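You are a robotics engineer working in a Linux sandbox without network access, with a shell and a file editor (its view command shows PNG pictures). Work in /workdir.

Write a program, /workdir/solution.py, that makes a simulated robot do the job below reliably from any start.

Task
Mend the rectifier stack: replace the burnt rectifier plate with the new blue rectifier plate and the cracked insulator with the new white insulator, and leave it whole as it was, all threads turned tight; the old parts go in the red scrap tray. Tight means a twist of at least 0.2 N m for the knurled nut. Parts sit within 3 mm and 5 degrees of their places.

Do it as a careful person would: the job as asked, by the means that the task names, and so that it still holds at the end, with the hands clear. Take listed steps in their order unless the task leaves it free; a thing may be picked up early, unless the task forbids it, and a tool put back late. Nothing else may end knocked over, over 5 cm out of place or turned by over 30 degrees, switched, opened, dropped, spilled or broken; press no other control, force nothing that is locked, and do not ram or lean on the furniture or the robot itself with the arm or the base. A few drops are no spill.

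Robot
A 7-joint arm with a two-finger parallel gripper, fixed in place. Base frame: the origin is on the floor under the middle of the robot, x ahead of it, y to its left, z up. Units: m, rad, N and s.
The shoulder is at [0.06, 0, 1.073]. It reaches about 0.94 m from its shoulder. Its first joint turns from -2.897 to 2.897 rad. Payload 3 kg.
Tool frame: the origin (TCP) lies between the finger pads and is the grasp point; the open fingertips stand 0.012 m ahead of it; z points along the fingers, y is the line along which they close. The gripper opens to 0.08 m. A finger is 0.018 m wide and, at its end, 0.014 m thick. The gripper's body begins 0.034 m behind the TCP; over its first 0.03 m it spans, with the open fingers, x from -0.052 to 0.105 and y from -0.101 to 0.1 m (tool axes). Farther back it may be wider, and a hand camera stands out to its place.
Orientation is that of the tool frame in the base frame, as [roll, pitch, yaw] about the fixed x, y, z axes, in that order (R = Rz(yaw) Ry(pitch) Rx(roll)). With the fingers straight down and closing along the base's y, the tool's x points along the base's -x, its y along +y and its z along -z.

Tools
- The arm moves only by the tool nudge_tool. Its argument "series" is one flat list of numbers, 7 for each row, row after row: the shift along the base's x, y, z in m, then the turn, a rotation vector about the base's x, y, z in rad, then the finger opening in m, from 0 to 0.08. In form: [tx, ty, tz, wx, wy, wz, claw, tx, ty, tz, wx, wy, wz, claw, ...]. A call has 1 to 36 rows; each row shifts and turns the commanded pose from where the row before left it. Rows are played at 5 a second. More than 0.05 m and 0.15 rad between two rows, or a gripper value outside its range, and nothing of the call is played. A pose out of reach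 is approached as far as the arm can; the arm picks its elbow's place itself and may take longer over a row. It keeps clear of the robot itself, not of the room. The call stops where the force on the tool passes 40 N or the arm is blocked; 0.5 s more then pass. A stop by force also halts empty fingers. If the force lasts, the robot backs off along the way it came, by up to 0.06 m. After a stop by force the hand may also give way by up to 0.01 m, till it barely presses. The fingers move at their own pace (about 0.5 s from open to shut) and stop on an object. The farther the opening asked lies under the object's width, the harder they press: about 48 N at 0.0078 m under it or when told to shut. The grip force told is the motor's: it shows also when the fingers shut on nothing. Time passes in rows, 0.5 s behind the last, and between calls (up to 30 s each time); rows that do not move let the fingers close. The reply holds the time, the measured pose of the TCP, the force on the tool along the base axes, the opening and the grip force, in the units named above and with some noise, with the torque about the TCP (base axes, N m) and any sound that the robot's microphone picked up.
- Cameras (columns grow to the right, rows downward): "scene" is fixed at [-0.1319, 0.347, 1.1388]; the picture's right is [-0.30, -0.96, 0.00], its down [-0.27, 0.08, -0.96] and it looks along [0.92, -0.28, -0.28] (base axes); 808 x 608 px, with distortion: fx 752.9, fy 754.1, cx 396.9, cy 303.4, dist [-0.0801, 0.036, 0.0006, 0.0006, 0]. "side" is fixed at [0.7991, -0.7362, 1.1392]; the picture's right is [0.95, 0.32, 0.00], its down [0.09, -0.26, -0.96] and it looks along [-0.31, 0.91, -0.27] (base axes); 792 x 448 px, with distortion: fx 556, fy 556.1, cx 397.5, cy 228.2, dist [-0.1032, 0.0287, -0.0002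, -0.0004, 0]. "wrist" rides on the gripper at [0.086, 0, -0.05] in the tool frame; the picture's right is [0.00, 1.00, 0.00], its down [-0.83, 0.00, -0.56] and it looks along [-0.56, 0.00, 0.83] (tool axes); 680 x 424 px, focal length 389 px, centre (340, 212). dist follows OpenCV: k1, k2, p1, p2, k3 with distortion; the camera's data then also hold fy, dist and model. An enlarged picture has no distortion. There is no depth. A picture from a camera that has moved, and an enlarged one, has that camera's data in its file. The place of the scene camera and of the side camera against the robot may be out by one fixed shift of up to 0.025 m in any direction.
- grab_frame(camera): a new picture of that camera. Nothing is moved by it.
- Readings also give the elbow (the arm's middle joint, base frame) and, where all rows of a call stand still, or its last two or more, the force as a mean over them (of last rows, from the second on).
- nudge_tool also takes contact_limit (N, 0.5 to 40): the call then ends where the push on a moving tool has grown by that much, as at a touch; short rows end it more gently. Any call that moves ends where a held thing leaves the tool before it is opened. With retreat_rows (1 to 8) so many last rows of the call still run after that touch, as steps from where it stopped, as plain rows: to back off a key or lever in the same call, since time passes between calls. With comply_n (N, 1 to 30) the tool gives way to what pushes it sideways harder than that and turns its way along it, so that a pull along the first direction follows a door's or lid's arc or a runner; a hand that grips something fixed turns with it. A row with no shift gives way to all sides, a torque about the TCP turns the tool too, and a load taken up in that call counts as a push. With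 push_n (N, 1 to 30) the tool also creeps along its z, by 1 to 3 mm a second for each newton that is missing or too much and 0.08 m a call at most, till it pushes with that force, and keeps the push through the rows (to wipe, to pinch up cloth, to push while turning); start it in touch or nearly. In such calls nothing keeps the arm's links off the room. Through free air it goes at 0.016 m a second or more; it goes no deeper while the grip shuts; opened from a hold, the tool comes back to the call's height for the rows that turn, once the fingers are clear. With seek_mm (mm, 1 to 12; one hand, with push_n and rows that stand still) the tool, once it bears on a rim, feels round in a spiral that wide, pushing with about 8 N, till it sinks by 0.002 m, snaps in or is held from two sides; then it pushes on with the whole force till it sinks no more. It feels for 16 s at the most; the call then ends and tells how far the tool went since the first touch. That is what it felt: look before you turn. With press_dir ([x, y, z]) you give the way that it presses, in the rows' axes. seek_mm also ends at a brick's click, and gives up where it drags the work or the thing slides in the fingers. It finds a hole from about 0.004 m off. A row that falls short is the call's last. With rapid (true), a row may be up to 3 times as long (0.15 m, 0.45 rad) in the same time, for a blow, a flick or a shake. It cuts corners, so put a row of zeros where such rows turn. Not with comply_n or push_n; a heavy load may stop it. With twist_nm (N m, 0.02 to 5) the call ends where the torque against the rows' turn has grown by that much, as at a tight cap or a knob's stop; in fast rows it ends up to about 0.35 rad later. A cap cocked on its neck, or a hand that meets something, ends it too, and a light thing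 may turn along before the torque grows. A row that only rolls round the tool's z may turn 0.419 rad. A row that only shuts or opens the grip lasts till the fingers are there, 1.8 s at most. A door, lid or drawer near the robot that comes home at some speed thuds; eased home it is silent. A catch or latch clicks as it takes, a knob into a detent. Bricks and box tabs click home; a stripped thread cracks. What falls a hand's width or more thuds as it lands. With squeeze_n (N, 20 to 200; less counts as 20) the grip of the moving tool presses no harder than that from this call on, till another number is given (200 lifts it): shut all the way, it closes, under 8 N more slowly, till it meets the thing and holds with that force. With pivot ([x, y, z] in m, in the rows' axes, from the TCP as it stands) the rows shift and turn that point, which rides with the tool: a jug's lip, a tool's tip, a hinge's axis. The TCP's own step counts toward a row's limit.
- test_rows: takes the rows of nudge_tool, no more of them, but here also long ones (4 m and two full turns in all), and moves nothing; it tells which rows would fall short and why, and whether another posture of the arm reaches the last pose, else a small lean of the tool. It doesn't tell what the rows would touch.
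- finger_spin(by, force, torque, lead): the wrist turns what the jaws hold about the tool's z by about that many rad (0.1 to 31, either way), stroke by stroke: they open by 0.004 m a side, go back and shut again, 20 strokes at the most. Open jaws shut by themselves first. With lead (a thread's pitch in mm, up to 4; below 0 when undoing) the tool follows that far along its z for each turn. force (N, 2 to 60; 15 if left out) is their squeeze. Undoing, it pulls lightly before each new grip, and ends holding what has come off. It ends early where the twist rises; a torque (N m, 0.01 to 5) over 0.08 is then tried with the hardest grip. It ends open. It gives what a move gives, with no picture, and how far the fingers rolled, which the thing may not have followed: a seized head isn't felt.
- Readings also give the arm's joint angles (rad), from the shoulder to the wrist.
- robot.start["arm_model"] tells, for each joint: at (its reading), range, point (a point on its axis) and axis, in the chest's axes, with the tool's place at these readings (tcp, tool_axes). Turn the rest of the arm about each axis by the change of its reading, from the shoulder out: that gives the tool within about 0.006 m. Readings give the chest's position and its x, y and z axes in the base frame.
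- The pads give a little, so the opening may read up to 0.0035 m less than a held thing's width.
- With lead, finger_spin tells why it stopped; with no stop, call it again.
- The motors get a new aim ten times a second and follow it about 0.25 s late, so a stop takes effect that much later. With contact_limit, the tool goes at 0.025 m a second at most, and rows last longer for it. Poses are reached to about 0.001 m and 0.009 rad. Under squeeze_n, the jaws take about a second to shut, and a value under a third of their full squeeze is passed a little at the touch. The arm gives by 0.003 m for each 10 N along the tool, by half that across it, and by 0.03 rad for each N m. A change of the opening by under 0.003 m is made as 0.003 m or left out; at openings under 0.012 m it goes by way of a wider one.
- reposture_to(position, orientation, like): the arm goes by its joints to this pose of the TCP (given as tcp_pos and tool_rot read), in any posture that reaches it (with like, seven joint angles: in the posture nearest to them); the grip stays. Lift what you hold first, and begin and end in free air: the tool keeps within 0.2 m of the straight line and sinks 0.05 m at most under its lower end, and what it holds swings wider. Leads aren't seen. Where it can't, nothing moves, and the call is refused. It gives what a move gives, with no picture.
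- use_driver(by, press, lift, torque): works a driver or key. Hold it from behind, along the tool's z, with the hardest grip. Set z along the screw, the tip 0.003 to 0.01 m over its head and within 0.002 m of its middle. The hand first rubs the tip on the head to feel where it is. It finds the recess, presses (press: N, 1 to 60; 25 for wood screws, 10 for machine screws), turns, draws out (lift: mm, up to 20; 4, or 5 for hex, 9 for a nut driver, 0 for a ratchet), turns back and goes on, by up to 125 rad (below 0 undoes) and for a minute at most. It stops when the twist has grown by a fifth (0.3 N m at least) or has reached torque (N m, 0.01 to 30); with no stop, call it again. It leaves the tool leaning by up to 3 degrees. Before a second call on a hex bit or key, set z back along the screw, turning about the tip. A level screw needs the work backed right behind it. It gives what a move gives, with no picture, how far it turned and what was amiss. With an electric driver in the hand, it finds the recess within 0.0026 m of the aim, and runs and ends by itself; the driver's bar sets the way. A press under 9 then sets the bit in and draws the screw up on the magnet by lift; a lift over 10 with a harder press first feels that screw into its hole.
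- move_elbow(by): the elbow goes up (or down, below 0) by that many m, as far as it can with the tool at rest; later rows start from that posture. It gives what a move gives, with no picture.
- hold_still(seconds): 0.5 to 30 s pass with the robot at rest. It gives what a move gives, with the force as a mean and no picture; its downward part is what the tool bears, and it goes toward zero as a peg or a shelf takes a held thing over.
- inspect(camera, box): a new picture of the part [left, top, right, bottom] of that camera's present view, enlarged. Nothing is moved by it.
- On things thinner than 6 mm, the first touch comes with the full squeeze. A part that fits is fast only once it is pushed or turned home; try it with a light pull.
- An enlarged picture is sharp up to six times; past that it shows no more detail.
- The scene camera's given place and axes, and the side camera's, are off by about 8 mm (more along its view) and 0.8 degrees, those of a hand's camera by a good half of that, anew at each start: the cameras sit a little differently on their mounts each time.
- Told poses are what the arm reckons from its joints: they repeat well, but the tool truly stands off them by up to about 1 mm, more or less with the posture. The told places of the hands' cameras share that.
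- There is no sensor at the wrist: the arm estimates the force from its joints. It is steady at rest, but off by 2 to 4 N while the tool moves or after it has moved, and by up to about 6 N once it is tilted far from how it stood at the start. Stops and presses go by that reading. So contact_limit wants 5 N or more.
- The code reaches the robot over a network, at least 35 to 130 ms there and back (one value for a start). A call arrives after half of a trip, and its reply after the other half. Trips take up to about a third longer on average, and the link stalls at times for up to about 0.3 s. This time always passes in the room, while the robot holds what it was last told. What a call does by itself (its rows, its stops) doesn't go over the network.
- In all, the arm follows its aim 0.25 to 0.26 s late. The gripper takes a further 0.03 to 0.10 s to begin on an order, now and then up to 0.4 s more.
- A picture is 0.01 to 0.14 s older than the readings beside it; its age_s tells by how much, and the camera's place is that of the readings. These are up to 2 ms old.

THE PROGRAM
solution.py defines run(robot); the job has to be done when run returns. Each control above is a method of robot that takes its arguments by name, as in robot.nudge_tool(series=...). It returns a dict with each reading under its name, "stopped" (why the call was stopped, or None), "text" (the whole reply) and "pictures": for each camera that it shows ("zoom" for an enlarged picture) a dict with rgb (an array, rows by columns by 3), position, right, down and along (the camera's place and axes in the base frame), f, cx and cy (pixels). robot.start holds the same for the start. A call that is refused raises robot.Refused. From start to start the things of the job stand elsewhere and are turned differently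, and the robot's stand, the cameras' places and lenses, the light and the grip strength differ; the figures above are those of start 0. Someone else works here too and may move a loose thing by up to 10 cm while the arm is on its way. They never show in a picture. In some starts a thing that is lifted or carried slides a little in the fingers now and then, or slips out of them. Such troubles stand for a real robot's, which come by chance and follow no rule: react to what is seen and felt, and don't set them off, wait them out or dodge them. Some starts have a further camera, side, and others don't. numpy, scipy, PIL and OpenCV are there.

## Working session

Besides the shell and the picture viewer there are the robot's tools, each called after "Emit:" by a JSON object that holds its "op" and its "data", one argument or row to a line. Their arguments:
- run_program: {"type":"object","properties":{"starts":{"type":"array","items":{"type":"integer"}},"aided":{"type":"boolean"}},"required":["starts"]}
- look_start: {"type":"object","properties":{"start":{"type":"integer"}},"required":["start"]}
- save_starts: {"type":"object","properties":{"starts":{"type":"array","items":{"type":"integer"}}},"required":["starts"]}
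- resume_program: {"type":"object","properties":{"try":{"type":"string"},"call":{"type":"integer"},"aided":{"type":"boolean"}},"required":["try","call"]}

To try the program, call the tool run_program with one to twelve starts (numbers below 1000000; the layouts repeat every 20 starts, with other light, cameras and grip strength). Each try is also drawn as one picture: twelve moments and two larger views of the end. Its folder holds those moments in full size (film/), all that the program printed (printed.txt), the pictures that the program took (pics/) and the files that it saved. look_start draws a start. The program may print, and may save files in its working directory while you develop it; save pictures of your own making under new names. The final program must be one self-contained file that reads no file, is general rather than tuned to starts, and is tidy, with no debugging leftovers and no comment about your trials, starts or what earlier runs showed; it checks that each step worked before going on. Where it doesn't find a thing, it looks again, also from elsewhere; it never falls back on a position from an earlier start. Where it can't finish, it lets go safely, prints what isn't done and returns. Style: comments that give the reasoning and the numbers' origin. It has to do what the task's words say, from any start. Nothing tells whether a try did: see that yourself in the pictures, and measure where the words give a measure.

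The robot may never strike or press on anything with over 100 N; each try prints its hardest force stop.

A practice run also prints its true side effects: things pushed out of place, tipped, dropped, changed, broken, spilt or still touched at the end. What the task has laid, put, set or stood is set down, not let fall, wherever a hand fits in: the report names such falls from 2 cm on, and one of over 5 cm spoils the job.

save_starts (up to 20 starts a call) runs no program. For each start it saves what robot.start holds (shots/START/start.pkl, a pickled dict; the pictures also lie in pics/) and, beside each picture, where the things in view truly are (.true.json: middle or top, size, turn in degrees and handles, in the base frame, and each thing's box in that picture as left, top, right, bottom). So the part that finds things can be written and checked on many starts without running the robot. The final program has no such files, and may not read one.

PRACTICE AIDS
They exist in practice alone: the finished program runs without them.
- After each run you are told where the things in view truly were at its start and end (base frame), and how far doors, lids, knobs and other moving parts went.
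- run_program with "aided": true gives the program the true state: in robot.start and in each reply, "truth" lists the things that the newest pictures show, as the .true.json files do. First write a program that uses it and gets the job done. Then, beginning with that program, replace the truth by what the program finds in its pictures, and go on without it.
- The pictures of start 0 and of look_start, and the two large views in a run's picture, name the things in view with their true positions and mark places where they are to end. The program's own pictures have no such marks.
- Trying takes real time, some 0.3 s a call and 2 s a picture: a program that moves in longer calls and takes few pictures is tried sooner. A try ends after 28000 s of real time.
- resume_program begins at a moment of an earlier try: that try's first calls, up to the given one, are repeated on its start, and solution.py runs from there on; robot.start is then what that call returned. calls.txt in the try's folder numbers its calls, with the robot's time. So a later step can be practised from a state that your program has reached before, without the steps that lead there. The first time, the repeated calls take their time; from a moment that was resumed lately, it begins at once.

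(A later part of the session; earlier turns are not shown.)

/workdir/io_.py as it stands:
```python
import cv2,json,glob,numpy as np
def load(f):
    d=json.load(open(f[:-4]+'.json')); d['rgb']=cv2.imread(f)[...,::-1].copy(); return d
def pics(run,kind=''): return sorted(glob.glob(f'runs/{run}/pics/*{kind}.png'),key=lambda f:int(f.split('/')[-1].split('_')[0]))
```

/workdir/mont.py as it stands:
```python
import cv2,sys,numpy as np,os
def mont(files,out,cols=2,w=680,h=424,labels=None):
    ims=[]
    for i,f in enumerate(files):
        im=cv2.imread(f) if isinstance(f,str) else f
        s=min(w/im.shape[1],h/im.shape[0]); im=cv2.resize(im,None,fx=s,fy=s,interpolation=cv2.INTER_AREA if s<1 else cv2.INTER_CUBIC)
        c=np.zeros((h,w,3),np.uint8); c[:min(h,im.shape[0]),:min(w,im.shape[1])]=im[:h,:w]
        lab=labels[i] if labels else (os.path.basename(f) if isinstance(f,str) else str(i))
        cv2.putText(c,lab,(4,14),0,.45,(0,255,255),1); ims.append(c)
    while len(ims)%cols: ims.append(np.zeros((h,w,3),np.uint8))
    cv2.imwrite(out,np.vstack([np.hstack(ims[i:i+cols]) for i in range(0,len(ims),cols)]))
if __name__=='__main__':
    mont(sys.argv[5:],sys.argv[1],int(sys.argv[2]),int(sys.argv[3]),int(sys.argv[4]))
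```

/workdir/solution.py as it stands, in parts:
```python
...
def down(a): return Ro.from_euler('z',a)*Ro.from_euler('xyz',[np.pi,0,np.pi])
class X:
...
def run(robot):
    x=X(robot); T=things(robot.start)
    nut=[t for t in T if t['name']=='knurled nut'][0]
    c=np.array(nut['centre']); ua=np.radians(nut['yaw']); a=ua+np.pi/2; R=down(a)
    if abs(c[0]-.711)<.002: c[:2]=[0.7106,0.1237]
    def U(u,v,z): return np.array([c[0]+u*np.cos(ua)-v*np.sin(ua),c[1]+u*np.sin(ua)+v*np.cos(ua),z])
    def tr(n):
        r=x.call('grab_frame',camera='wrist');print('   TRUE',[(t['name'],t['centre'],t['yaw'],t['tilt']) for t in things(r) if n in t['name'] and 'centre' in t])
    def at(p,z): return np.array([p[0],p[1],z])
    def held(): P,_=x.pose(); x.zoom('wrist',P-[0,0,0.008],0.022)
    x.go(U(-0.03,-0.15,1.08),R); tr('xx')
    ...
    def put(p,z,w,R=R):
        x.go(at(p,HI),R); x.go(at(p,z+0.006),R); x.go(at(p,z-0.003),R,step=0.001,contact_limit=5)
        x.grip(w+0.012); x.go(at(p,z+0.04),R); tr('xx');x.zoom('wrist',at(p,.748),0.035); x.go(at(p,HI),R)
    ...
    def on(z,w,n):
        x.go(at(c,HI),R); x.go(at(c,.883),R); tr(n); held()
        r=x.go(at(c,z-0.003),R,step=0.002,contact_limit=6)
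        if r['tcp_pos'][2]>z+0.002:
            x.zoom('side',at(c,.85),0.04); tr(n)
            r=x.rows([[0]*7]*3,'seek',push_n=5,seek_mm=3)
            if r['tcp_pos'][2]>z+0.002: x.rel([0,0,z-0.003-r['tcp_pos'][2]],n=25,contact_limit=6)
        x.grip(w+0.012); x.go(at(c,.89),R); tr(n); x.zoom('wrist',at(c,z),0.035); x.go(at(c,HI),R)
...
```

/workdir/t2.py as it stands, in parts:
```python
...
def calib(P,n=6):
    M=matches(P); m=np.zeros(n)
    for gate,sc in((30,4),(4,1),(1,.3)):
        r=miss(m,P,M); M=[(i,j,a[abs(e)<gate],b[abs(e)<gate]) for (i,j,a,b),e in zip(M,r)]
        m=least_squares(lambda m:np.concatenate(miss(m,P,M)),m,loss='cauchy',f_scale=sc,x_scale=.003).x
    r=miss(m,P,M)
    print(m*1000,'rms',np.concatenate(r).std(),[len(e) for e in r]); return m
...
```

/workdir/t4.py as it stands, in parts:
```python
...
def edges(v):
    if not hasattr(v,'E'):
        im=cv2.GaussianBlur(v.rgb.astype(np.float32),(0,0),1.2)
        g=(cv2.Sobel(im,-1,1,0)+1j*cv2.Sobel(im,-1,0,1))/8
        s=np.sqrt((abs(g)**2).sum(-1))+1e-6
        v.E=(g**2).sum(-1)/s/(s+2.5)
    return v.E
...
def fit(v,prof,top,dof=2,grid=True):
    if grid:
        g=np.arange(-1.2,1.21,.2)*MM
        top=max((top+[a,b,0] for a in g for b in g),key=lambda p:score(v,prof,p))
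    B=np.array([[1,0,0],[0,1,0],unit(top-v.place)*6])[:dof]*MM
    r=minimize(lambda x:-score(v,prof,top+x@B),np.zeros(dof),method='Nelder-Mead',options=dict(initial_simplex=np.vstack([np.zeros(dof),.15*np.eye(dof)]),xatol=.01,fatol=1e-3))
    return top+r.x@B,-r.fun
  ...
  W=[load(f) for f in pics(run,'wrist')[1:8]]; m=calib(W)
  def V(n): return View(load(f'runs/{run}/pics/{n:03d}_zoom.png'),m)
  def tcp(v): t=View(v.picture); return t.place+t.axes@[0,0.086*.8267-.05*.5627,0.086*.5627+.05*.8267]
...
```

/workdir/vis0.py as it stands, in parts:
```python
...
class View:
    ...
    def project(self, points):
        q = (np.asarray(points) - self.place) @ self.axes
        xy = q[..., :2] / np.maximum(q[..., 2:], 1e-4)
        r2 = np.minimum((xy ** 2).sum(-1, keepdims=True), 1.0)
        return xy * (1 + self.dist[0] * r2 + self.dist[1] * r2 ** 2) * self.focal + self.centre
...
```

View /workdir/v/a.png

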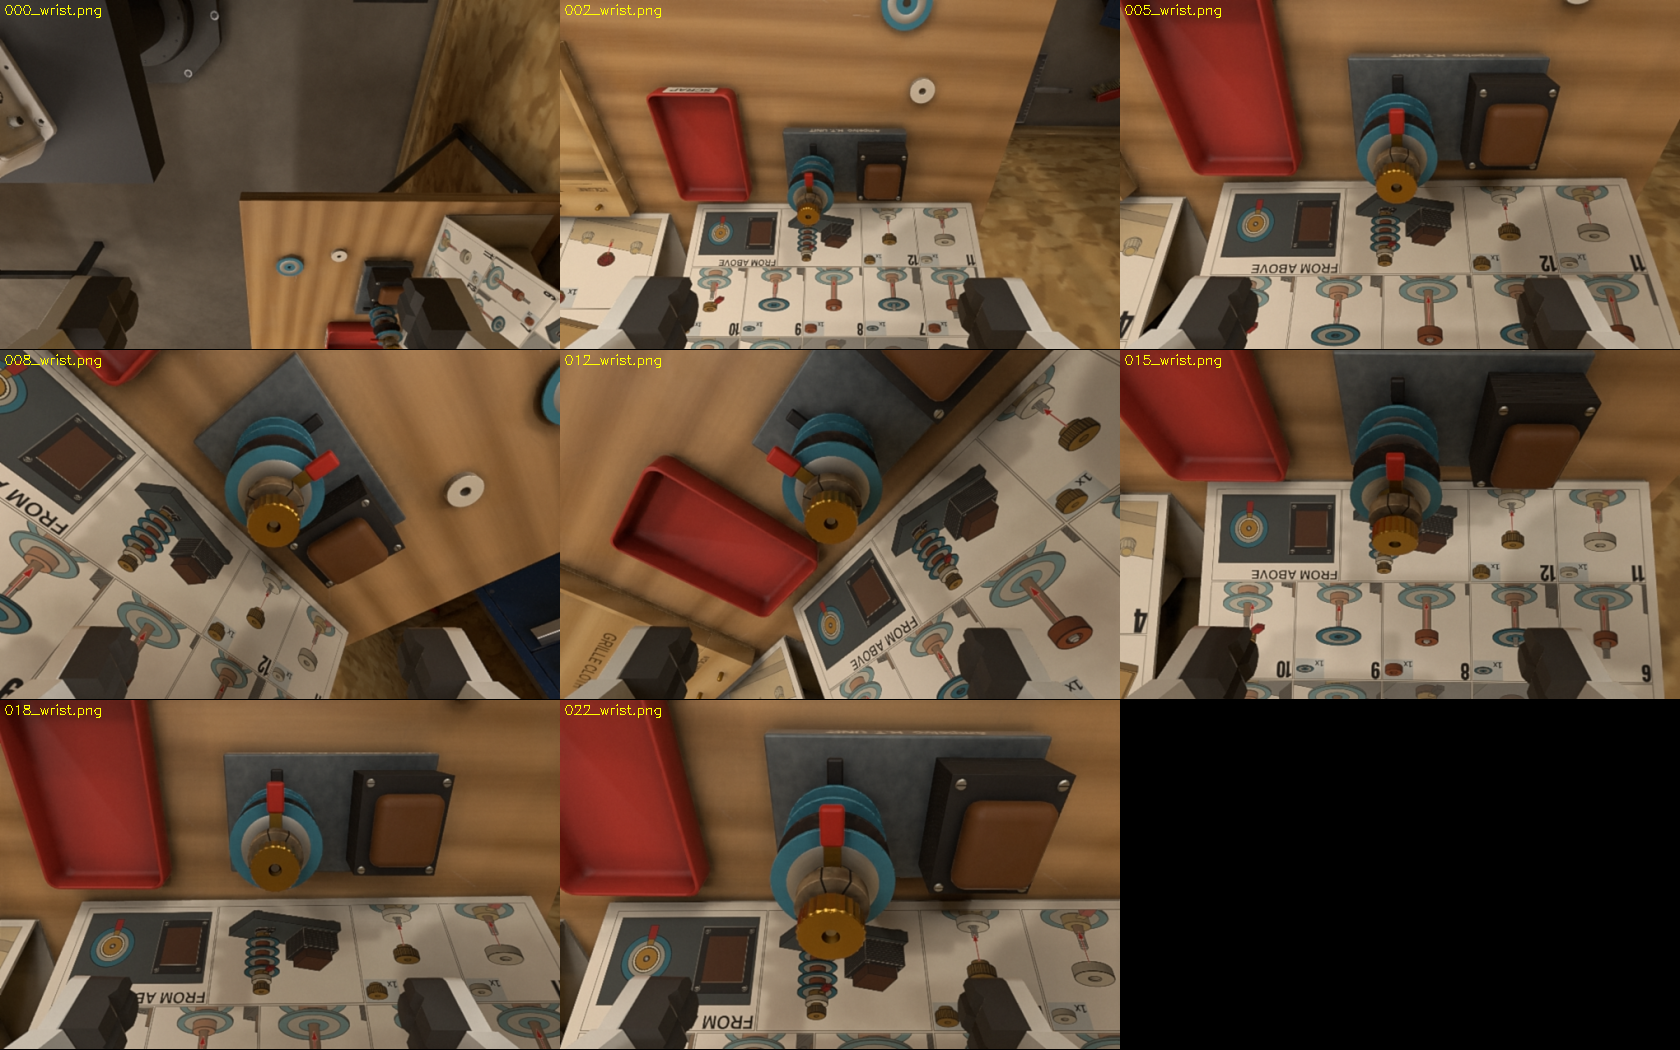

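```bash
cd /workdir; python - <<'E'
import pickle,numpy as np
for s in (0,20,33):
    d=pickle.load(open(f'shots/{s}/start.pkl','rb'))
    if s==0:
        print({k:(v if k not in('pictures','text') else '') for k,v in d.items()})
        print({k:v for k,v in d['pictures']['wrist'].items() if k!='rgb'})
    print(d['tcp_pos'],d['tool_rot'],d['pictures']['wrist']['rgb'].shape,d['pictures']['wrist']['f'])
print(set((pickle.load(open(f'shots/{s}/start.pkl','rb'))['pictures']['wrist']['rgb'].shape,round(pickle.load(open(f'shots/{s}/start.pkl','rb'))['pictures']['wrist']['f'])) for s in range(60)))
E
grep -h -o "stopped in[^[]*" runs/*/printed.txt | sed 's/[0-9]\+/N/g' | sort | uniq -c; grep -h -o "out of reach.*" runs/*/printed.txt | head -2; tail -5 runs/005_start1/calls.txt | cut -c1-200
```

```text
{'stopped': None, 'text': '', 't': 0.0, 'tcp_pos': [0.321, -0.1937, 1.0778], 'tool_rot': [-3.142, 0.0, 3.142], 'force': [-0.1, -0.2, -0.2], 'torque': [0.02, 0.0, 0.0], 'grip_width': 0.0799, 'finger_force': 0.2, 'joint angles': [-0.344, -0.75, -0.267, 2.707, -0.195, 1.175, -0.464], 'elbow': [-0.095, 0.0331, 1.358], 'chest position': [-0.0001, 0.0, 1.0731], 'chest axes': [[1.0, 0.0004, 0.0], [-0.0004, 1.0, 0.0], [0.0, 0.0, 1.0]], 'pictures': '', 'arm_model': {'at': [-0.34418, -0.75032, -0.26669, 2.70683, -0.196, 1.17391, -0.46461], 'range': [[-2.86234, 2.86234], [-1.72788, 1.72788], [-2.86234, 2.86234], [0.10472, 3.03687], [-2.86234, 2.86234], [-0.57596, 3.12414], [-3.64774, 2.07694]], 'point': [[0.06, 0.0, 0.0], [0.06, 0.0, 0.0], [-0.1428, 0.0727, 0.2311], [-0.0954, 0.0326, 0.2854], [0.242, -0.1545, 0.2117], [0.242, -0.1545, 0.2117], [0.3207, -0.194, 0.1047]], 'axis': [[0.0, 0.0, 1.0], [0.3373, 0.9414, 0.0], [-0.6419, 0.23, 0.7315], [0.5069, 0.8431, 0.1797], [0.8245, -0.4133,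 -0.3864], [0.4482, 0.894, 0.0], [0.0001, 0.0, -1.0]], 'slides': [False, False, False, False, False, False, False], 'tcp': [0.3207, -0.194, 0.0047], 'tool_axes': [[-1.0, 0.0, -0.0001], [0.0, 1.0, 0.0], [0.0001, 0.0, -1.0]]}}
{'position': array([ 0.2353, -0.1939,  1.1282]), 'right': array([-3.e-04,  1.e+00, -6.e-04]), 'down': array([8.267e-01, 5.000e-04, 5.627e-01]), 'along': array([ 5.627e-01, -4.000e-04, -8.267e-01]), 'f': 388.9, 'cx': 340.0, 'cy': 212.0, 'age_s': 0.109}
[0.321, -0.1937, 1.0778] [-3.142, 0.0, 3.142] (424, 680, 3) 388.9
[0.4545, -0.2383, 1.023] [-3.141, 0.0, -3.14] (424, 680, 3) 388.9
[0.0971, 0.5196, 1.0321] [3.14, -0.002, -3.142] (424, 680, 3) 388.9
{((424, 680, 3), 389)}
     12 stopped in row N: the force on the tool changed by as much as was asked; the commanded pose now lies on the row's line, as far along as the tool got 
     12 stopped in row N: the force on the tool changed by as much as was asked; the commanded pose now lies on the row's line, as far along as the tool got"]
      1 stopped in row N: the force on the tool passed its limit at N N (the readings are from after the stop); the commanded pose is now the measured one 
      1 stopped in row N: the force on the tool passed its limit at N N (the readings are from after the stop); the commanded pose is now the measured one']
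      3 stopped in row N: the held thing left the tool; the commanded pose is now the measured one 
      3 stopped in row N: the held thing left the tool; the commanded pose is now the measured one']
out of reach, approached as far as the arm can: row 6 (row 6: the arm is stretched; short by 0.008 m and 0.07 rad)']
out of reach, approached as far as the arm can: row 7 (row 7: the arm is stretched; short by 0.005 m and 0.035 rad)']
132 184.2 s grab_frame
133 184.3 s inspect
134 184.4 s inspect
135 186.4 s nudge_tool
136 187.3 s nudge_tool
```

```bash
cd /workdir; cat > t7.py <<'E'
from t4 import *
run='005_start1'
W=[load(f) for f in pics(run,'wrist')[1:8]]; m=calib(W)
V=[View(w,m) for w in W]; Z=[View(load(f),m) for f in pics(run,'zoom')[:6]]
c=np.array([.4641,.6392,.7403])
def seg(vs,a,b):
    a=np.array(a)*MM;b=np.array(b)*MM
    p=c+np.linspace(a,b,30); out=[]
    for v in vs:
        uv=v.project(p); d=v.project(p+(b-a)*1e-3)-uv; d=d[:,1]-1j*d[:,0]; d/=abs(d)
        out.append((map_coordinates(edges(v),uv.T[::-1],order=1)*d.conj()**2).real.mean())
    return np.mean(out)
def scan(name,vs,f,xs,zs):
    S=np.array([[seg(vs,*f(x,z)) for x in xs] for z in zs],np.float32)
    pk=np.argwhere((S==cv2.dilate(S,np.ones((5,5))))); pk=sorted(pk,key=lambda q:-S[tuple(q)])[:3]
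    print(name,[(round(float(xs[i]),1),round(float(zs[j]),1),round(float(S[j,i]),2)) for j,i in pk])
A=np.arange
scan('base front',V,lambda x,z:([-115,x,z],[35,x,z]),A(-55,-40,.5),A(10,24,.5))
scan('base right',V,lambda x,z:([x,-42,z],[x,42,z]),A(33,47,.5),A(10,24,.5))
scan('base left',V,lambda x,z:([x,-45,z],[x,-20,z]),A(-127,-113,.5),A(10,24,.5))
scan('tr front',V,lambda x,z:([-105,x,z],[-62,x,z]),A(-42,-28,.5),A(46,62,.5))
scan('tr back',V,lambda x,z:([-105,x,z],[-62,x,z]),A(28,42,.5),A(46,62,.5))
scan('tr left',V,lambda x,z:([x,-30,z],[x,30,z]),A(-122,-106,.5),A(46,62,.5))
scan('tr right',V,lambda x,z:([x,-30,z],[x,30,z]),A(-64,-50,.5),A(46,62,.5))
scan('sleeve +',Z,lambda x,z:([x,-36,z],[x,-24,z]),A(3,6.5,.2),A(98,110,.3))
scan('sleeve -',Z,lambda x,z:([x,-36,z],[x,-24,z]),A(-6.5,-3,.2),A(98,110,.3))
scan('sleeve end',Z,lambda x,z:([-3,x,z],[3,x,z]),A(-42,-35,.2),A(98,110,.3))
scan('sleeve st',Z,lambda x,z:([-3,x,z],[3,x,z]),A(-26,-19,.2),A(98,110,.3))
mont([f'runs/{run}/pics/{n:03d}_zoom.png' for n in (95,101,109)]+[pics(run,'zoom')[1]],'v/a.png',2,560,350)
E
python t7.py
```

```text
[ 3.56  1.85  3.73  1.24 -0.07 -6.91] rms 0.29850981266210475 [147, 61, 66, 113, 79, 61, 128, 122, 163, 175, 136, 108, 67, 155, 117, 65, 154, 100, 73, 57, 141]
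base front [(-46.0, 19.5, 0.73), (-48.5, 10.0, 0.58), (-51.5, 12.5, 0.49)]
base right [(39.5, 21.0, 0.66), (40.5, 17.0, 0.66), (41.0, 14.5, 0.65)]
base left [(-121.0, 16.0, 0.24), (-123.5, 23.5, -0.02), (-114.5, 10.5, -0.24)]
tr front [(-35.5, 52.0, 0.36), (-36.0, 53.5, 0.36), (-39.5, 58.5, 0.34)]
tr back [(35.5, 53.0, 0.77), (32.0, 61.5, 0.62), (28.0, 58.5, 0.44)]
tr left [(-116.0, 54.0, 0.74), (-111.5, 50.0, 0.12), (-110.5, 52.5, 0.12)]
tr right [(-56.5, 53.5, 0.56), (-64.0, 60.0, 0.52), (-64.0, 54.0, 0.41)]
sleeve + [(4.6, 101.0, 0.85), (6.4, 109.7, -0.08)]
sleeve - [(-4.1, 101.3, 0.84), (-6.5, 107.0, 0.12), (-6.1, 105.8, 0.12)]
sleeve end [(-36.6, 101.6, 0.56), (-38.0, 98.0, 0.44), (-38.4, 105.8, 0.41)]
sleeve st [(-23.2, 101.9, 0.81), (-19.4, 98.6, 0.2), (-21.2, 109.4, 0.17)]
```

View /workdir/v/a.png

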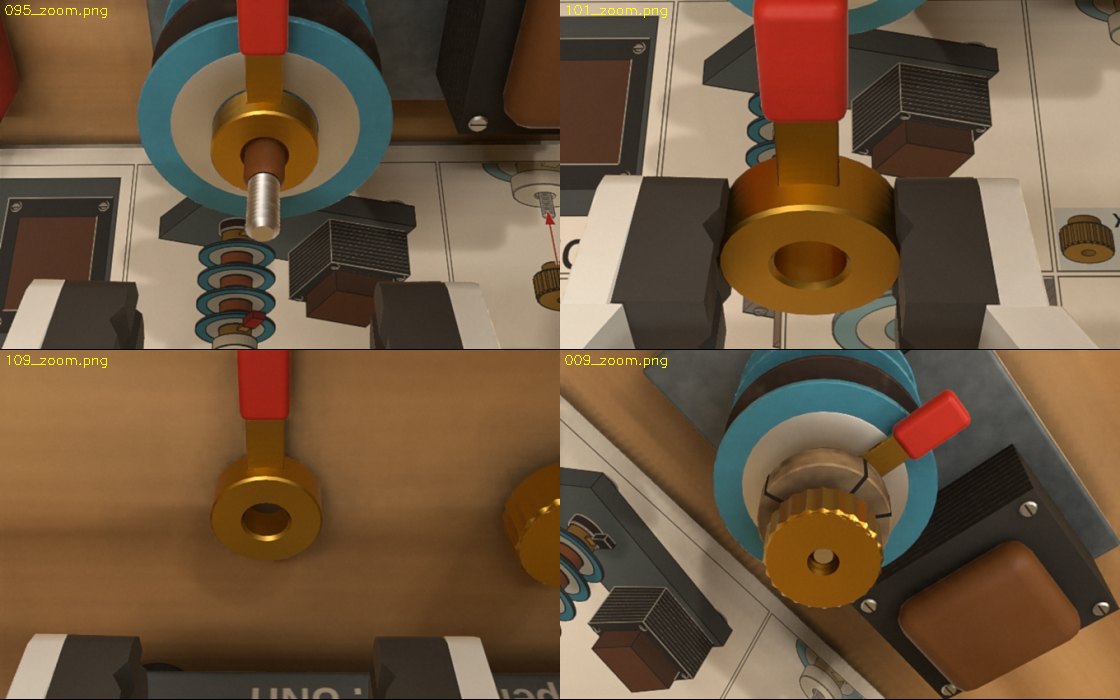

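```bash
mkdir -p /workdir/src; cd /workdir/src; cat > a_head.py <<'E'
"""Mend the rectifier stack.

The stack is taken apart down to the burnt plate; the old parts go into the scrap tray and the good
ones onto bare bench. Then it is built up again with the new parts and the nut is turned tight.
Every part is looked for just before it is gripped and looked at again after it is let go, so a
part that was moved or has slipped is found and fetched anew.

Lengths are in metres and angles in radians, except in tables that are marked as millimetres.
"""
import itertools
from dataclasses import dataclass
from functools import cached_property

import cv2
import numpy as np
from scipy.ndimage import map_coordinates
from scipy.optimize import least_squares, minimize
from scipy.spatial.transform import Rotation

MM = 1e-3
UP = np.array([0.0, 0.0, 1.0])


class Mishap(Exception):
    """A step went wrong in a way that another attempt may put right."""


class Unfinished(Exception):
    """The job cannot go on."""


# ------------------------------------------------------------------------------------------------
# The things of the job. Their sizes and colours are measured in enlarged pictures of them.
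# ------------------------------------------------------------------------------------------------

class Shape:
    """A round thing. Its profile runs from the bore over the top and down the rim, as pairs of
    radius and height (0 at the top) in millimetres; each inner corner shows as a circle."""

    def __init__(self, height, profile):
        self.height = height * MM
        self.profile = np.array(profile) * MM
        self.radius = self.profile[:, 0].max()
        self.circles = [r for r, z in self.profile[1:-1] if z > -MM]


def washer(radius, height, rim, bore=4.35, chamfer=0.5, painted=()):
    """A chamfered ring; under a rim lower than its height it has a narrower hub. In millimetres."""
    top = [(r, 0) for r in (bore + chamfer, *painted, radius - chamfer)]
    return Shape(height, [(bore, -rim), (bore, -chamfer), *top, (radius, -chamfer),
                          (radius, chamfer - rim), (radius - chamfer, -rim)])


NUT = Shape(15, [(3.35, -10), (3.35, 0), (11.6, 0), (12.3, -0.7), (12.3, -9.3), (11.6, -10)])
STUD_END = Shape(12, [(0, 0), (1.95, 0), (3, -1.05), (3, -12)])  # the bare thread over the sleeve
INSULATOR = washer(15, 8, rim=8)
SPACER = washer(11, 8, rim=8)  # the lug's ring has the same shape
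BLUE_PLATE = washer(27, 9, rim=2, chamfer=0.3, painted=(11.2, 20))
BURNT_PLATE = washer(27, 9, rim=2, chamfer=0.3)

# Heights over the bench.
NUT_TOP = 126.5 * MM
STUD_TOP = 124.3 * MM
PLATE_TOPS = np.array([61.3, 78.3, 95.3]) * MM  # the plates that can be the uppermost one
PITCH = 1.0 * MM  # M6

# Boxes round the stud, as seen from the unit's front: left, right, front, back, top.
UNIT_BASE = np.array([-120, 40.5, -47, 47, 18]) * MM
TRANSFORMER = np.array([-116, -56.5, -35.7, 35.7, 53.5]) * MM
COIL = np.array([-106, -66, -26, 26, 70]) * MM
PLATES = np.array([-27, 27, -38, 27, 112]) * MM  # with the lugs' tabs in front
STUD = np.array([-4, 4, -4, 4, 125]) * MM
# The lug's tab, likewise round the top of its ring.
LUG_SLEEVE = np.array([-4.4, 4.4, -36.8, -23, -2.7]) * MM
LUG_NECK = np.array([-3, 3, -23, -11, -3.4]) * MM
# The tray's floor and walls round its middle; it is long from front to back.
TRAY_FLOOR = np.array([-47, 47, -77, 77, 4]) * MM
TRAY_WALLS = np.array([[-50, -47, -80, 80, 28], [47, 50, -80, 80, 28],
                       [-50, 50, -80, -77, 28], [-50, 50, 77, 80, 28]]) * MM


@dataclass(eq=False)
class Part:
    name: str
    shape: Shape
    seat: float  # height of its top over the bench when it sits in the stack
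    hue: tuple  # log red/green and log blue/green, less those of the bench top
    stacked: bool = True  # whether it is on the stud
    top: np.ndarray = None  # middle of its top face where it lies loose and is known
    yaw: float = None  # the lug only: the direction from its tab to its ring


# ------------------------------------------------------------------------------------------------
# Geometry
# ------------------------------------------------------------------------------------------------

def unit(vectors):
    return vectors / np.linalg.norm(vectors, axis=-1, keepdims=True)


def wrap(angle):
    return (angle + np.pi) % (2 * np.pi) - np.pi


def heading(yaw):
    """The level direction(s) at that angle from the base's x."""
    return np.stack([np.cos(yaw), np.sin(yaw), np.zeros_like(yaw)], -1)


def facing(yaw):
    """Rows: right, back and up for someone who looks towards yaw."""
    return np.array([heading(yaw - np.pi / 2), heading(yaw), UP])


def at_height(point, z):
    return np.array([point[0], point[1], z])


def apart(a, b):
    """Distance as seen from above."""
    return np.linalg.norm((a - b)[..., :2], axis=-1)


def level_grid(centre, reach, cell):
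    steps = np.arange(-round(reach / cell), round(reach / cell) + 1) * cell
    x, y = np.meshgrid(steps, steps)
    return centre + np.stack([x, y, np.zeros_like(x)], -1)


def beside(box, points):
    """How far points, in the box's axes, lie outside its footprint (negative inside)."""
    x, y = points[..., 0], points[..., 1]
    return np.maximum(np.maximum(box[0] - x, x - box[1]), np.maximum(box[2] - y, y - box[3]))


def meet(origins, directions):
    """The point nearest to all of these lines of sight, and the distance of the worst one."""
    across = np.array([np.eye(3) - np.outer(d, d) for d in unit(np.array(directions))])
    point = np.linalg.lstsq(across.sum(0), np.einsum("nij,nj->i", across, origins), rcond=None)[0]
    return point, np.linalg.norm(np.einsum("nij,nj->ni", across, point - origins), axis=1).max()


def hand(yaw, lean=0.0):
    """Fingers down and the camera looking towards yaw; a positive lean lifts the camera's side."""
    return Rotation.from_euler("ZY", [yaw, np.pi + lean])


E
cat > b_vision.py <<'E'
# ------------------------------------------------------------------------------------------------
# Pictures
# ------------------------------------------------------------------------------------------------

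def tint(rgb):
    """Log red/green, log blue/green and half the log brightness. Light and colour cast only add a
    constant to these; the 8 grey levels keep the grain of dark pixels from counting."""
    log = np.log(np.asarray(rgb, np.float32) + 8)
    return np.stack([log[..., 0] - log[..., 1], log[..., 2] - log[..., 1], log[..., 1] / 2], -1)


class View:
    """A picture and its camera. mount corrects the told pose: shift and turn in the camera's axes."""

    def __init__(self, picture, mount=np.zeros(6)):
        told = Rotation.from_matrix(np.array([picture[k] for k in ("right", "down", "along")]).T)
        self.picture = picture
        self.rgb = np.asarray(picture["rgb"])
        self.size = np.array(self.rgb.shape[1::-1])
        self.place = np.array(picture["position"]) + told.apply(mount[:3])
        self.axes = (told * Rotation.from_rotvec(mount[3:])).as_matrix()
        self.focal = np.array([picture["f"], picture.get("fy") or picture["f"]], float)
        self.centre = np.array([picture["cx"], picture["cy"]]) - 0.5  # told from the pixel's corner
        self.k1, self.k2 = (0, 0) if picture.get("dist") is None else picture["dist"][:2]

    def bulge(self, xy):
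        r2 = np.minimum((xy ** 2).sum(-1, keepdims=True), 1.0)
        return 1 + self.k1 * r2 + self.k2 * r2 ** 2

    def project(self, points):
        local = (points - self.place) @ self.axes
        xy = local[..., :2] / np.maximum(local[..., 2:], MM)
        return xy * self.bulge(xy) * self.focal + self.centre

    def rays(self, pixels):
        seen = xy = (pixels - self.centre) / self.focal
        for _ in range(3):
            xy = seen / self.bulge(xy)
        return unit(np.concatenate([xy, np.ones_like(xy[..., :1])], -1) @ self.axes.T)

    def slide_to(self, points, z):
        """The points at height z that look the same from here."""
        sight = points - self.place
        return self.place + sight * (z - self.place[2]) / np.minimum(sight[..., 2:], -MM)

    def shows(self, points):
        pixels = self.project(points)
        return ((pixels >= 0) & (pixels <= self.size - 1)).all(-1)

    def sample(self, layer, grid):
        return cv2.remap(layer, self.project(grid).astype(np.float32), None, cv2.INTER_LINEAR,
                         borderMode=cv2.BORDER_REPLICATE)

    @cached_property
    def tints(self):
        return tint(cv2.GaussianBlur(self.rgb, (0, 0), 1.0))

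    @cached_property
    def edges(self):
        return edge_field(self.rgb)

    def edge_match(self, points, tangents):
        """For each point: near 1 on an edge along its tangent, 0 on none, near -1 on one across."""
        pixels = self.project(points)
        step = unit(self.project(points + 0.1 * MM * tangents) - pixels)
        field = map_coordinates(self.edges, np.moveaxis(pixels[..., ::-1], -1, 0), order=1)
        return (field * (step[..., 1] + 1j * step[..., 0]) ** 2).real


def edge_field(rgb):
    """Edges as complex numbers. The angle is doubled, so it does not matter which side is darker;
    the size levels off at 1 well above the grain (2.5 grey levels a pixel)."""
    smooth = cv2.GaussianBlur(rgb.astype(np.float32), (0, 0), 1.2)
    slope = (cv2.Sobel(smooth, -1, 1, 0) + 1j * cv2.Sobel(smooth, -1, 0, 1)) / 8
    strength = np.sqrt((abs(slope) ** 2).sum(-1)) + 1e-6
    return (slope ** 2).sum(-1) / strength / (strength + 2.5)


def sketch_stack(steepness):
    """The whole stack as seen from a direction whose sine of elevation is steepness: offsets to the
    right and up from the middle of its top plate, 3 mm apart, and the tints there."""
    teal, steel, soot = (62, 112, 120), (120, 100, 78), (38, 27, 21)
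    copper, brass, beige = (95, 40, 14), (140, 90, 18), (105, 78, 52)
    drums = [(10.5, 28, 36, (80, 52, 12))]  # radius, foot and top in millimetres, colour
    for foot, rim, face in ((36, teal, steel), (53, teal, steel), (70, soot, soot), (87, teal, steel)):
        drums += [(27, foot + 6, foot + 9, rim), (20, foot + 9, foot + 9, face),
                  (11, foot + 9, foot + 20, copper)]
    drums[-1:] = [(10.5, 96, 104, brass), (15, 104, 112, beige), (12.3, 117, 127, brass)]
    canvas = np.zeros((140, 60, 3), np.uint8)
    for radius, foot, top, colour in drums:
        for z in range(foot, top + 1):
            middle = (30, 60 - (z - 96) * np.sqrt(1 - steepness ** 2))
            cv2.ellipse(canvas, (middle, (2 * radius, 2 * radius * steepness), 0), colour, -1)
    rows, columns = 3 * np.array(np.nonzero(canvas[::3, ::3].any(-1)))
    return np.stack([columns - 30, 60 - rows], -1) * MM, tint(canvas[rows, columns])


def spot_stack(view, seen_from=None):
    """Where the stack's top plate roughly is, and how well the sketch correlates there.

    seen_from, another camera's place and its guess, keeps the search within 5 cm of that line of
    sight, away from the stacks drawn on the leaflet."""
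    red = view.tints[..., 0]
    teal = (red < 0) & (cv2.morphologyEx(-red, cv2.MORPH_TOPHAT, np.ones((25, 25))) > 0.3)
    rows, columns = np.nonzero(cv2.dilate(teal.astype(np.uint8), np.ones((51, 51)))[::2, ::2])
    if not len(rows):
        return None, 0.0
    ahead = view.place + view.rays(2.0 * np.stack([columns, rows], -1))
    # Work benches are 0.65 to 0.85 m high.
    points = np.vstack([view.slide_to(ahead, z + PLATE_TOPS[-1]) for z in np.arange(0.65, 0.86, 0.02)])
    if seen_from:
        place, guess = seen_from
        points = points[np.linalg.norm(np.cross(points - place, unit(guess - place)), axis=1) < 0.05]
    twelfths = np.round(12 * unit(view.place - points)[:, 2])
    best = None, 0.0
    for twelfth in np.unique(twelfths[twelfths > 0]):
        offsets, model = sketch_stack(twelfth / 12)
        model = unit((model - model.mean(0)).ravel())
        alike = points[twelfths == twelfth]
        for batch in np.array_split(alike, len(alike) // 2000 + 1):
            sight = unit(batch - view.place)
            right = unit(np.cross(sight, UP))
            pixels = view.project(batch)[:, None]
            spans = view.project(batch[:, None] + MM * np.stack([right, np.cross(right, sight)], 1))
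            spots = (pixels + offsets / MM @ (spans - pixels)).astype(np.float32)
            seen = cv2.remap(view.tints, spots, None, cv2.INTER_NEAREST, borderMode=cv2.BORDER_REPLICATE)
            seen = (seen - seen.mean(1, keepdims=True)).reshape(len(batch), -1)
            # The added variance keeps plain patches from correlating by chance.
            scores = seen @ model / np.sqrt((seen ** 2).sum(1) + 0.01 * len(offsets))
            if scores.max() > best[1]:
                best = batch[scores.argmax()], scores.max()
    return best


def calibrate(pictures):
    """The hand camera's mount error, and the places of the features that gave it.

    The camera sits some 4 mm off its told place, while a part has 0.35 mm of play on the stud. The
    right correction is the one that makes the two rays to each matched feature cross."""
    sift = cv2.SIFT_create(2000, contrastThreshold=0.02, enable_precise_upscale=True)
    features = [sift.detectAndCompute(cv2.cvtColor(p["rgb"], cv2.COLOR_RGB2GRAY), None) for p in pictures]
    usable = [i for i, (keys, _) in enumerate(features) if len(keys) > 1]
    pairs = []
    for i, j in itertools.combinations(usable, 2):
        matches = [a for a, b in cv2.BFMatcher().knnMatch(features[i][1], features[j][1], k=2)
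                   if a.distance < 0.7 * b.distance]
        pixels = [(features[i][0][m.queryIdx].pt, features[j][0][m.trainIdx].pt) for m in matches]
        pairs.append((i, j, np.reshape(pixels, (-1, 2, 2))))

    def misses(mount):
        views = [View(p, mount) for p in pictures]
        for i, j, pixels in pairs:
            a, b = views[i].rays(pixels[:, 0]), views[j].rays(pixels[:, 1])
            normals = np.cross([a, b], unit(views[j].place - views[i].place))
            yield views[i].focal[0] * (normals[0] * b).sum(1) / np.sqrt((normals ** 2).sum((0, 2)))

    mount = np.zeros(6)
    for gate in (30, 4, 1):  # in pixels: false matches drop out as the fit gets better
        pairs = [(i, j, pixels[abs(miss) < gate]) for (i, j, pixels), miss in zip(pairs, misses(mount))]
        if sum(len(pixels) for _, _, pixels in pairs) < 60:
            raise Mishap("too few features are in view to calibrate the hand camera")
        mount = least_squares(lambda m: np.concatenate(list(misses(m))), mount, loss="cauchy",
                              f_scale=gate / 4, x_scale=3 * MM).x
    dbg("mount", mount * 1e3, [len(p[2]) for p in pairs], np.concatenate(list(misses(mount))).std())  #DBG
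    views = [View(p, mount) for p in pictures]
    return mount, np.array([meet([views[i].place, views[j].place], [views[i].rays(a), views[j].rays(b)])[0]
                            for i, j, pixels in pairs for a, b in pixels])


def find_slope(points):
    """The steep plane that most of the points lie in (a point and the upward normal), or None."""
    best, most = None, 40  # fewer points than that may share a plane by chance
    if len(points) > most:
        for a, b, c in np.random.default_rng(0).choice(points, (500, 3)):
            normal = np.cross(b - a, c - a)
            if np.linalg.norm(normal) > 1e-4:
                normal = unit(normal) * np.sign(normal[2])
                count = (abs((points - a) @ normal) < 2 * MM).sum()
                if count > most and normal[2] < 0.9:
                    best, most = (a, normal), count
    return best


def find_rings(view, shape, centre, reach):
    """Places at centre's height, within reach of it, that show the circles of the shape's top; the
    most distinct one comes first."""
    cell = max(0.3 * MM, 0.7 * np.linalg.norm(centre - view.place) / view.focal[0])
    around = level_grid(np.zeros(3), shape.radius + 2 * cell, cell)
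    margin = len(around) // 2
    grid = level_grid(centre, reach + margin * cell, cell)
    field = edge_field(view.sample(view.rgb, grid)) * view.shows(grid)
    circles = [np.clip(1 - abs(apart(around, 0) - r) / cell, 0, 1) for r in shape.circles]
    model = np.mean([c / c.sum() for c in circles], 0) * np.exp(2j * np.arctan2(around[..., 1], around[..., 0]))
    match = sum(cv2.matchTemplate(half(field).astype(np.float32), half(model).astype(np.float32), cv2.TM_CCORR)
                for half in (np.real, np.imag))
    peaks = (match == cv2.dilate(match, np.ones((margin, margin)))) & (match > 0.1)
    return grid[margin:-margin, margin:-margin][peaks][np.argsort(-match[peaks])]


def outline(view, shape, top, tilt=Rotation.identity()):
    """The shape's circles where the camera can see them: offsets from top, tangents and weights.
    A silhouette counts twice as much as a crease between two faces that both show."""
    out = tilt.apply(heading(np.arange(64) * 2 * np.pi / 64))
    axis = tilt.apply(UP)
    radii, heights = shape.profile.T[..., None, None]
    offsets = radii[1:-1] * out + heights[1:-1] * axis
    normals = np.diff(radii, axis=0) * axis - np.diff(heights, axis=0) * out
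    sight = view.place - top - offsets
    faces = sum((n * sight).sum(-1) > 0 for n in (normals[:-1], normals[1:]))
    tangents = np.broadcast_to(np.cross(axis, out), offsets.shape)
    return offsets[faces > 0], tangents[faces > 0], 1 / faces[faces > 0]


def best_outline(view, shape, tops, tilt=Rotation.identity()):
    """The one of these nearby places where the shape's outline lies best on edges, and its match."""
    tops = np.reshape(tops, (-1, 3))
    offsets, tangents, weights = outline(view, shape, tops.mean(0), tilt)
    match = np.average(view.edge_match(tops[:, None] + offsets, tangents), 1, weights)
    return tops[match.argmax()], match.max()


def climb(match, count):
    """The nearest peak of a function of count numbers, scaled like millimetres, and its height."""
    simplex = np.vstack([np.zeros(count), 0.2 * np.eye(count)])
    found = minimize(lambda x: -match(x), simplex[0], method="Nelder-Mead",
                     options={"initial_simplex": simplex, "xatol": 0.01, "fatol": 1e-3})
    return found.x, -found.fun


# An outline matches by 0.5 to 0.85 where the thing is, and by under 0.3 on anything else.
SEEN = 0.36


def fit_level(view, shape, guess, reach=0.0):
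    """The top of a shape that lies level at the height of guess, and its outline's match."""
    rings = find_rings(view, shape, guess, reach)[:2] if reach else []
    top, _ = max((best_outline(view, shape, level_grid(start, 1.2 * MM, 0.2 * MM)) for start in (guess, *rings)),
                 key=lambda found: found[1])
    shift, match = climb(lambda x: best_outline(view, shape, top + MM * np.append(x, 0))[1], 2)
    return top + MM * np.append(shift, 0), match


def fit_held(view, shape, guess, hinge):
    """The top of a shape in the fingers, its tilt about the line between the pads, and its match.
    Its distance follows from the size it appears in."""
    top, _ = max((fit_level(view, shape, guess + dz * MM * UP, 8 * MM) for dz in (1.5, 0, -1.5, -3, -4.5)),
                 key=lambda found: found[1])
    # A unit of each of the four numbers moves the outline by about a millimetre.
    shifts = MM * np.array([[1, 0, 0], [0, 1, 0], 0.07 / shape.radius * unit(top - view.place)])
    turn = MM / shape.radius
    x, match = climb(lambda x: best_outline(view, shape, top + x[:3] @ shifts,
                                            Rotation.from_rotvec(x[3] * turn * hinge))[1], 4)
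    return top + x[:3] @ shifts, x[3] * turn, match


def fit_yaw(views, boxes, origin):
    """The yaw about origin at which the top edges of the boxes match best, and that match."""
    points, tangents = [], []
    for left, right, front, back, top in boxes:
        corners = np.array([[left, front, top], [right, front, top], [right, back, top], [left, back, top]])
        for a, b in zip(corners, np.roll(corners, 1, 0)):
            along = np.linspace(a, b, round(apart(a, b) / MM))[1:-1]
            points += list(along)
            tangents += [unit(b - a)] * len(along)
    yaws = np.radians(np.arange(-180, 180, 0.25))
    points, tangents = np.array(points), np.array(tangents)
    match = [np.mean([view.edge_match(origin + points @ axes, tangents @ axes) for view in views])
             for axes in map(facing, yaws)]
    return yaws[np.argmax(match)], max(match)


def find_tray(view, centre, wood):
    """The middle and yaw of the red tray on the bench round centre, or None unless all of it shows.
    Its outline is taken at half its height, where the rim and the foot stick out alike."""
    cell = 2 * MM
    grid = level_grid(centre + UP * TRAY_WALLS[0, 4] / 2, 0.4, cell)
    shown = view.shows(grid)
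    red = shown & (view.sample(view.tints, grid)[..., 0] - wood[0] > 0.5)  # the tray is 1.1 redder
    red = cv2.morphologyEx(red.astype(np.uint8), cv2.MORPH_OPEN, np.ones((7, 7)))
    border = cv2.dilate((~shown).astype(np.uint8), np.ones((3, 3)))
    for contour in cv2.findContours(red, cv2.RETR_EXTERNAL, cv2.CHAIN_APPROX_NONE)[0]:
        middle, sides, angle = cv2.minAreaRect(contour)
        cut_off = border[contour[:, 0, 1], contour[:, 0, 0]].sum() > 10
        if not cut_off and 0.09 < min(sides) * cell < 0.135 and 0.15 < max(sides) * cell < 0.2:
            dbg("tray", np.array(sides) * cell)  #DBG
            place = at_height(grid[0, 0, :2] + np.array(middle) * cell, centre[2])
            return place, np.radians(angle + (0 if sides[0] > sides[1] else 90))
    return None


E
cat > c_arm.py <<'E'
# ------------------------------------------------------------------------------------------------
# The robot
# ------------------------------------------------------------------------------------------------

FINGERTIP = 12.5 * MM  # ahead of the TCP
PALM = 34 * MM  # behind the TCP
TOUCH = 6  # N; the force reading is off by up to 4 N while the arm moves
SWING = 2.6  # the last joint turns 2.86 either way from its middle; the rest is left for the elbow


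def hand_points(opening):
    """Points on the gripper's outside in the tool's axes, from its description (in millimetres)."""
    gap = opening / MM / 2
    fingers = [(x * half, side * (gap + y * thick), z)
               for z, half, thick in ((12, 5.5, 14), (6, 9, 14), (-5, 9, 15), (-14, 10, 20), (-25, 10, 26))
               for x in (-1, 1) for y in (0, 1) for side in (-1, 1)]
    palm = [(x * half, y, z) for z, half in ((-34, 20), (-44, 32), (-70, 32), (-100, 32))
            for x in (-1, 0, 1) for y in range(-102, 103, 12)]
    wrist = itertools.product([-52], range(-50, 51, 20), range(-44, -220, -20))
    camera = itertools.product((45, 65, 85, 105), (-22, 0, 22), [-42])
    return np.array([*fingers, *palm, *wrist, *camera]) * MM


class Arm:
    """Moves by the measured pose, and notices when a held part is gone."""

    def __init__(self, robot):
        self.robot = robot
        self.reading = start = robot.start
        self.shoulder = start["chest position"] + start["arm_model"]["point"][1] @ np.array(start["chest axes"])
        self.mid_roll = np.mean(start["arm_model"]["range"][6])
        self.claw = min(start["grip_width"], 0.08)
        self.held_width = None

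    @property
    def pos(self):
        return np.array(self.reading["tcp_pos"])

    @property
    def rot(self):
        return Rotation.from_euler("xyz", self.reading["tool_rot"])

    @property
    def yaw(self):
        x, y, _ = self.rot.apply([0, 1, 0])
        return self.unwound(np.arctan2(-x, y), self.pos)

    @property
    def lean(self):
        return np.arcsin(self.rot.apply([1, 0, 0])[2])

    def bearing(self, pos):
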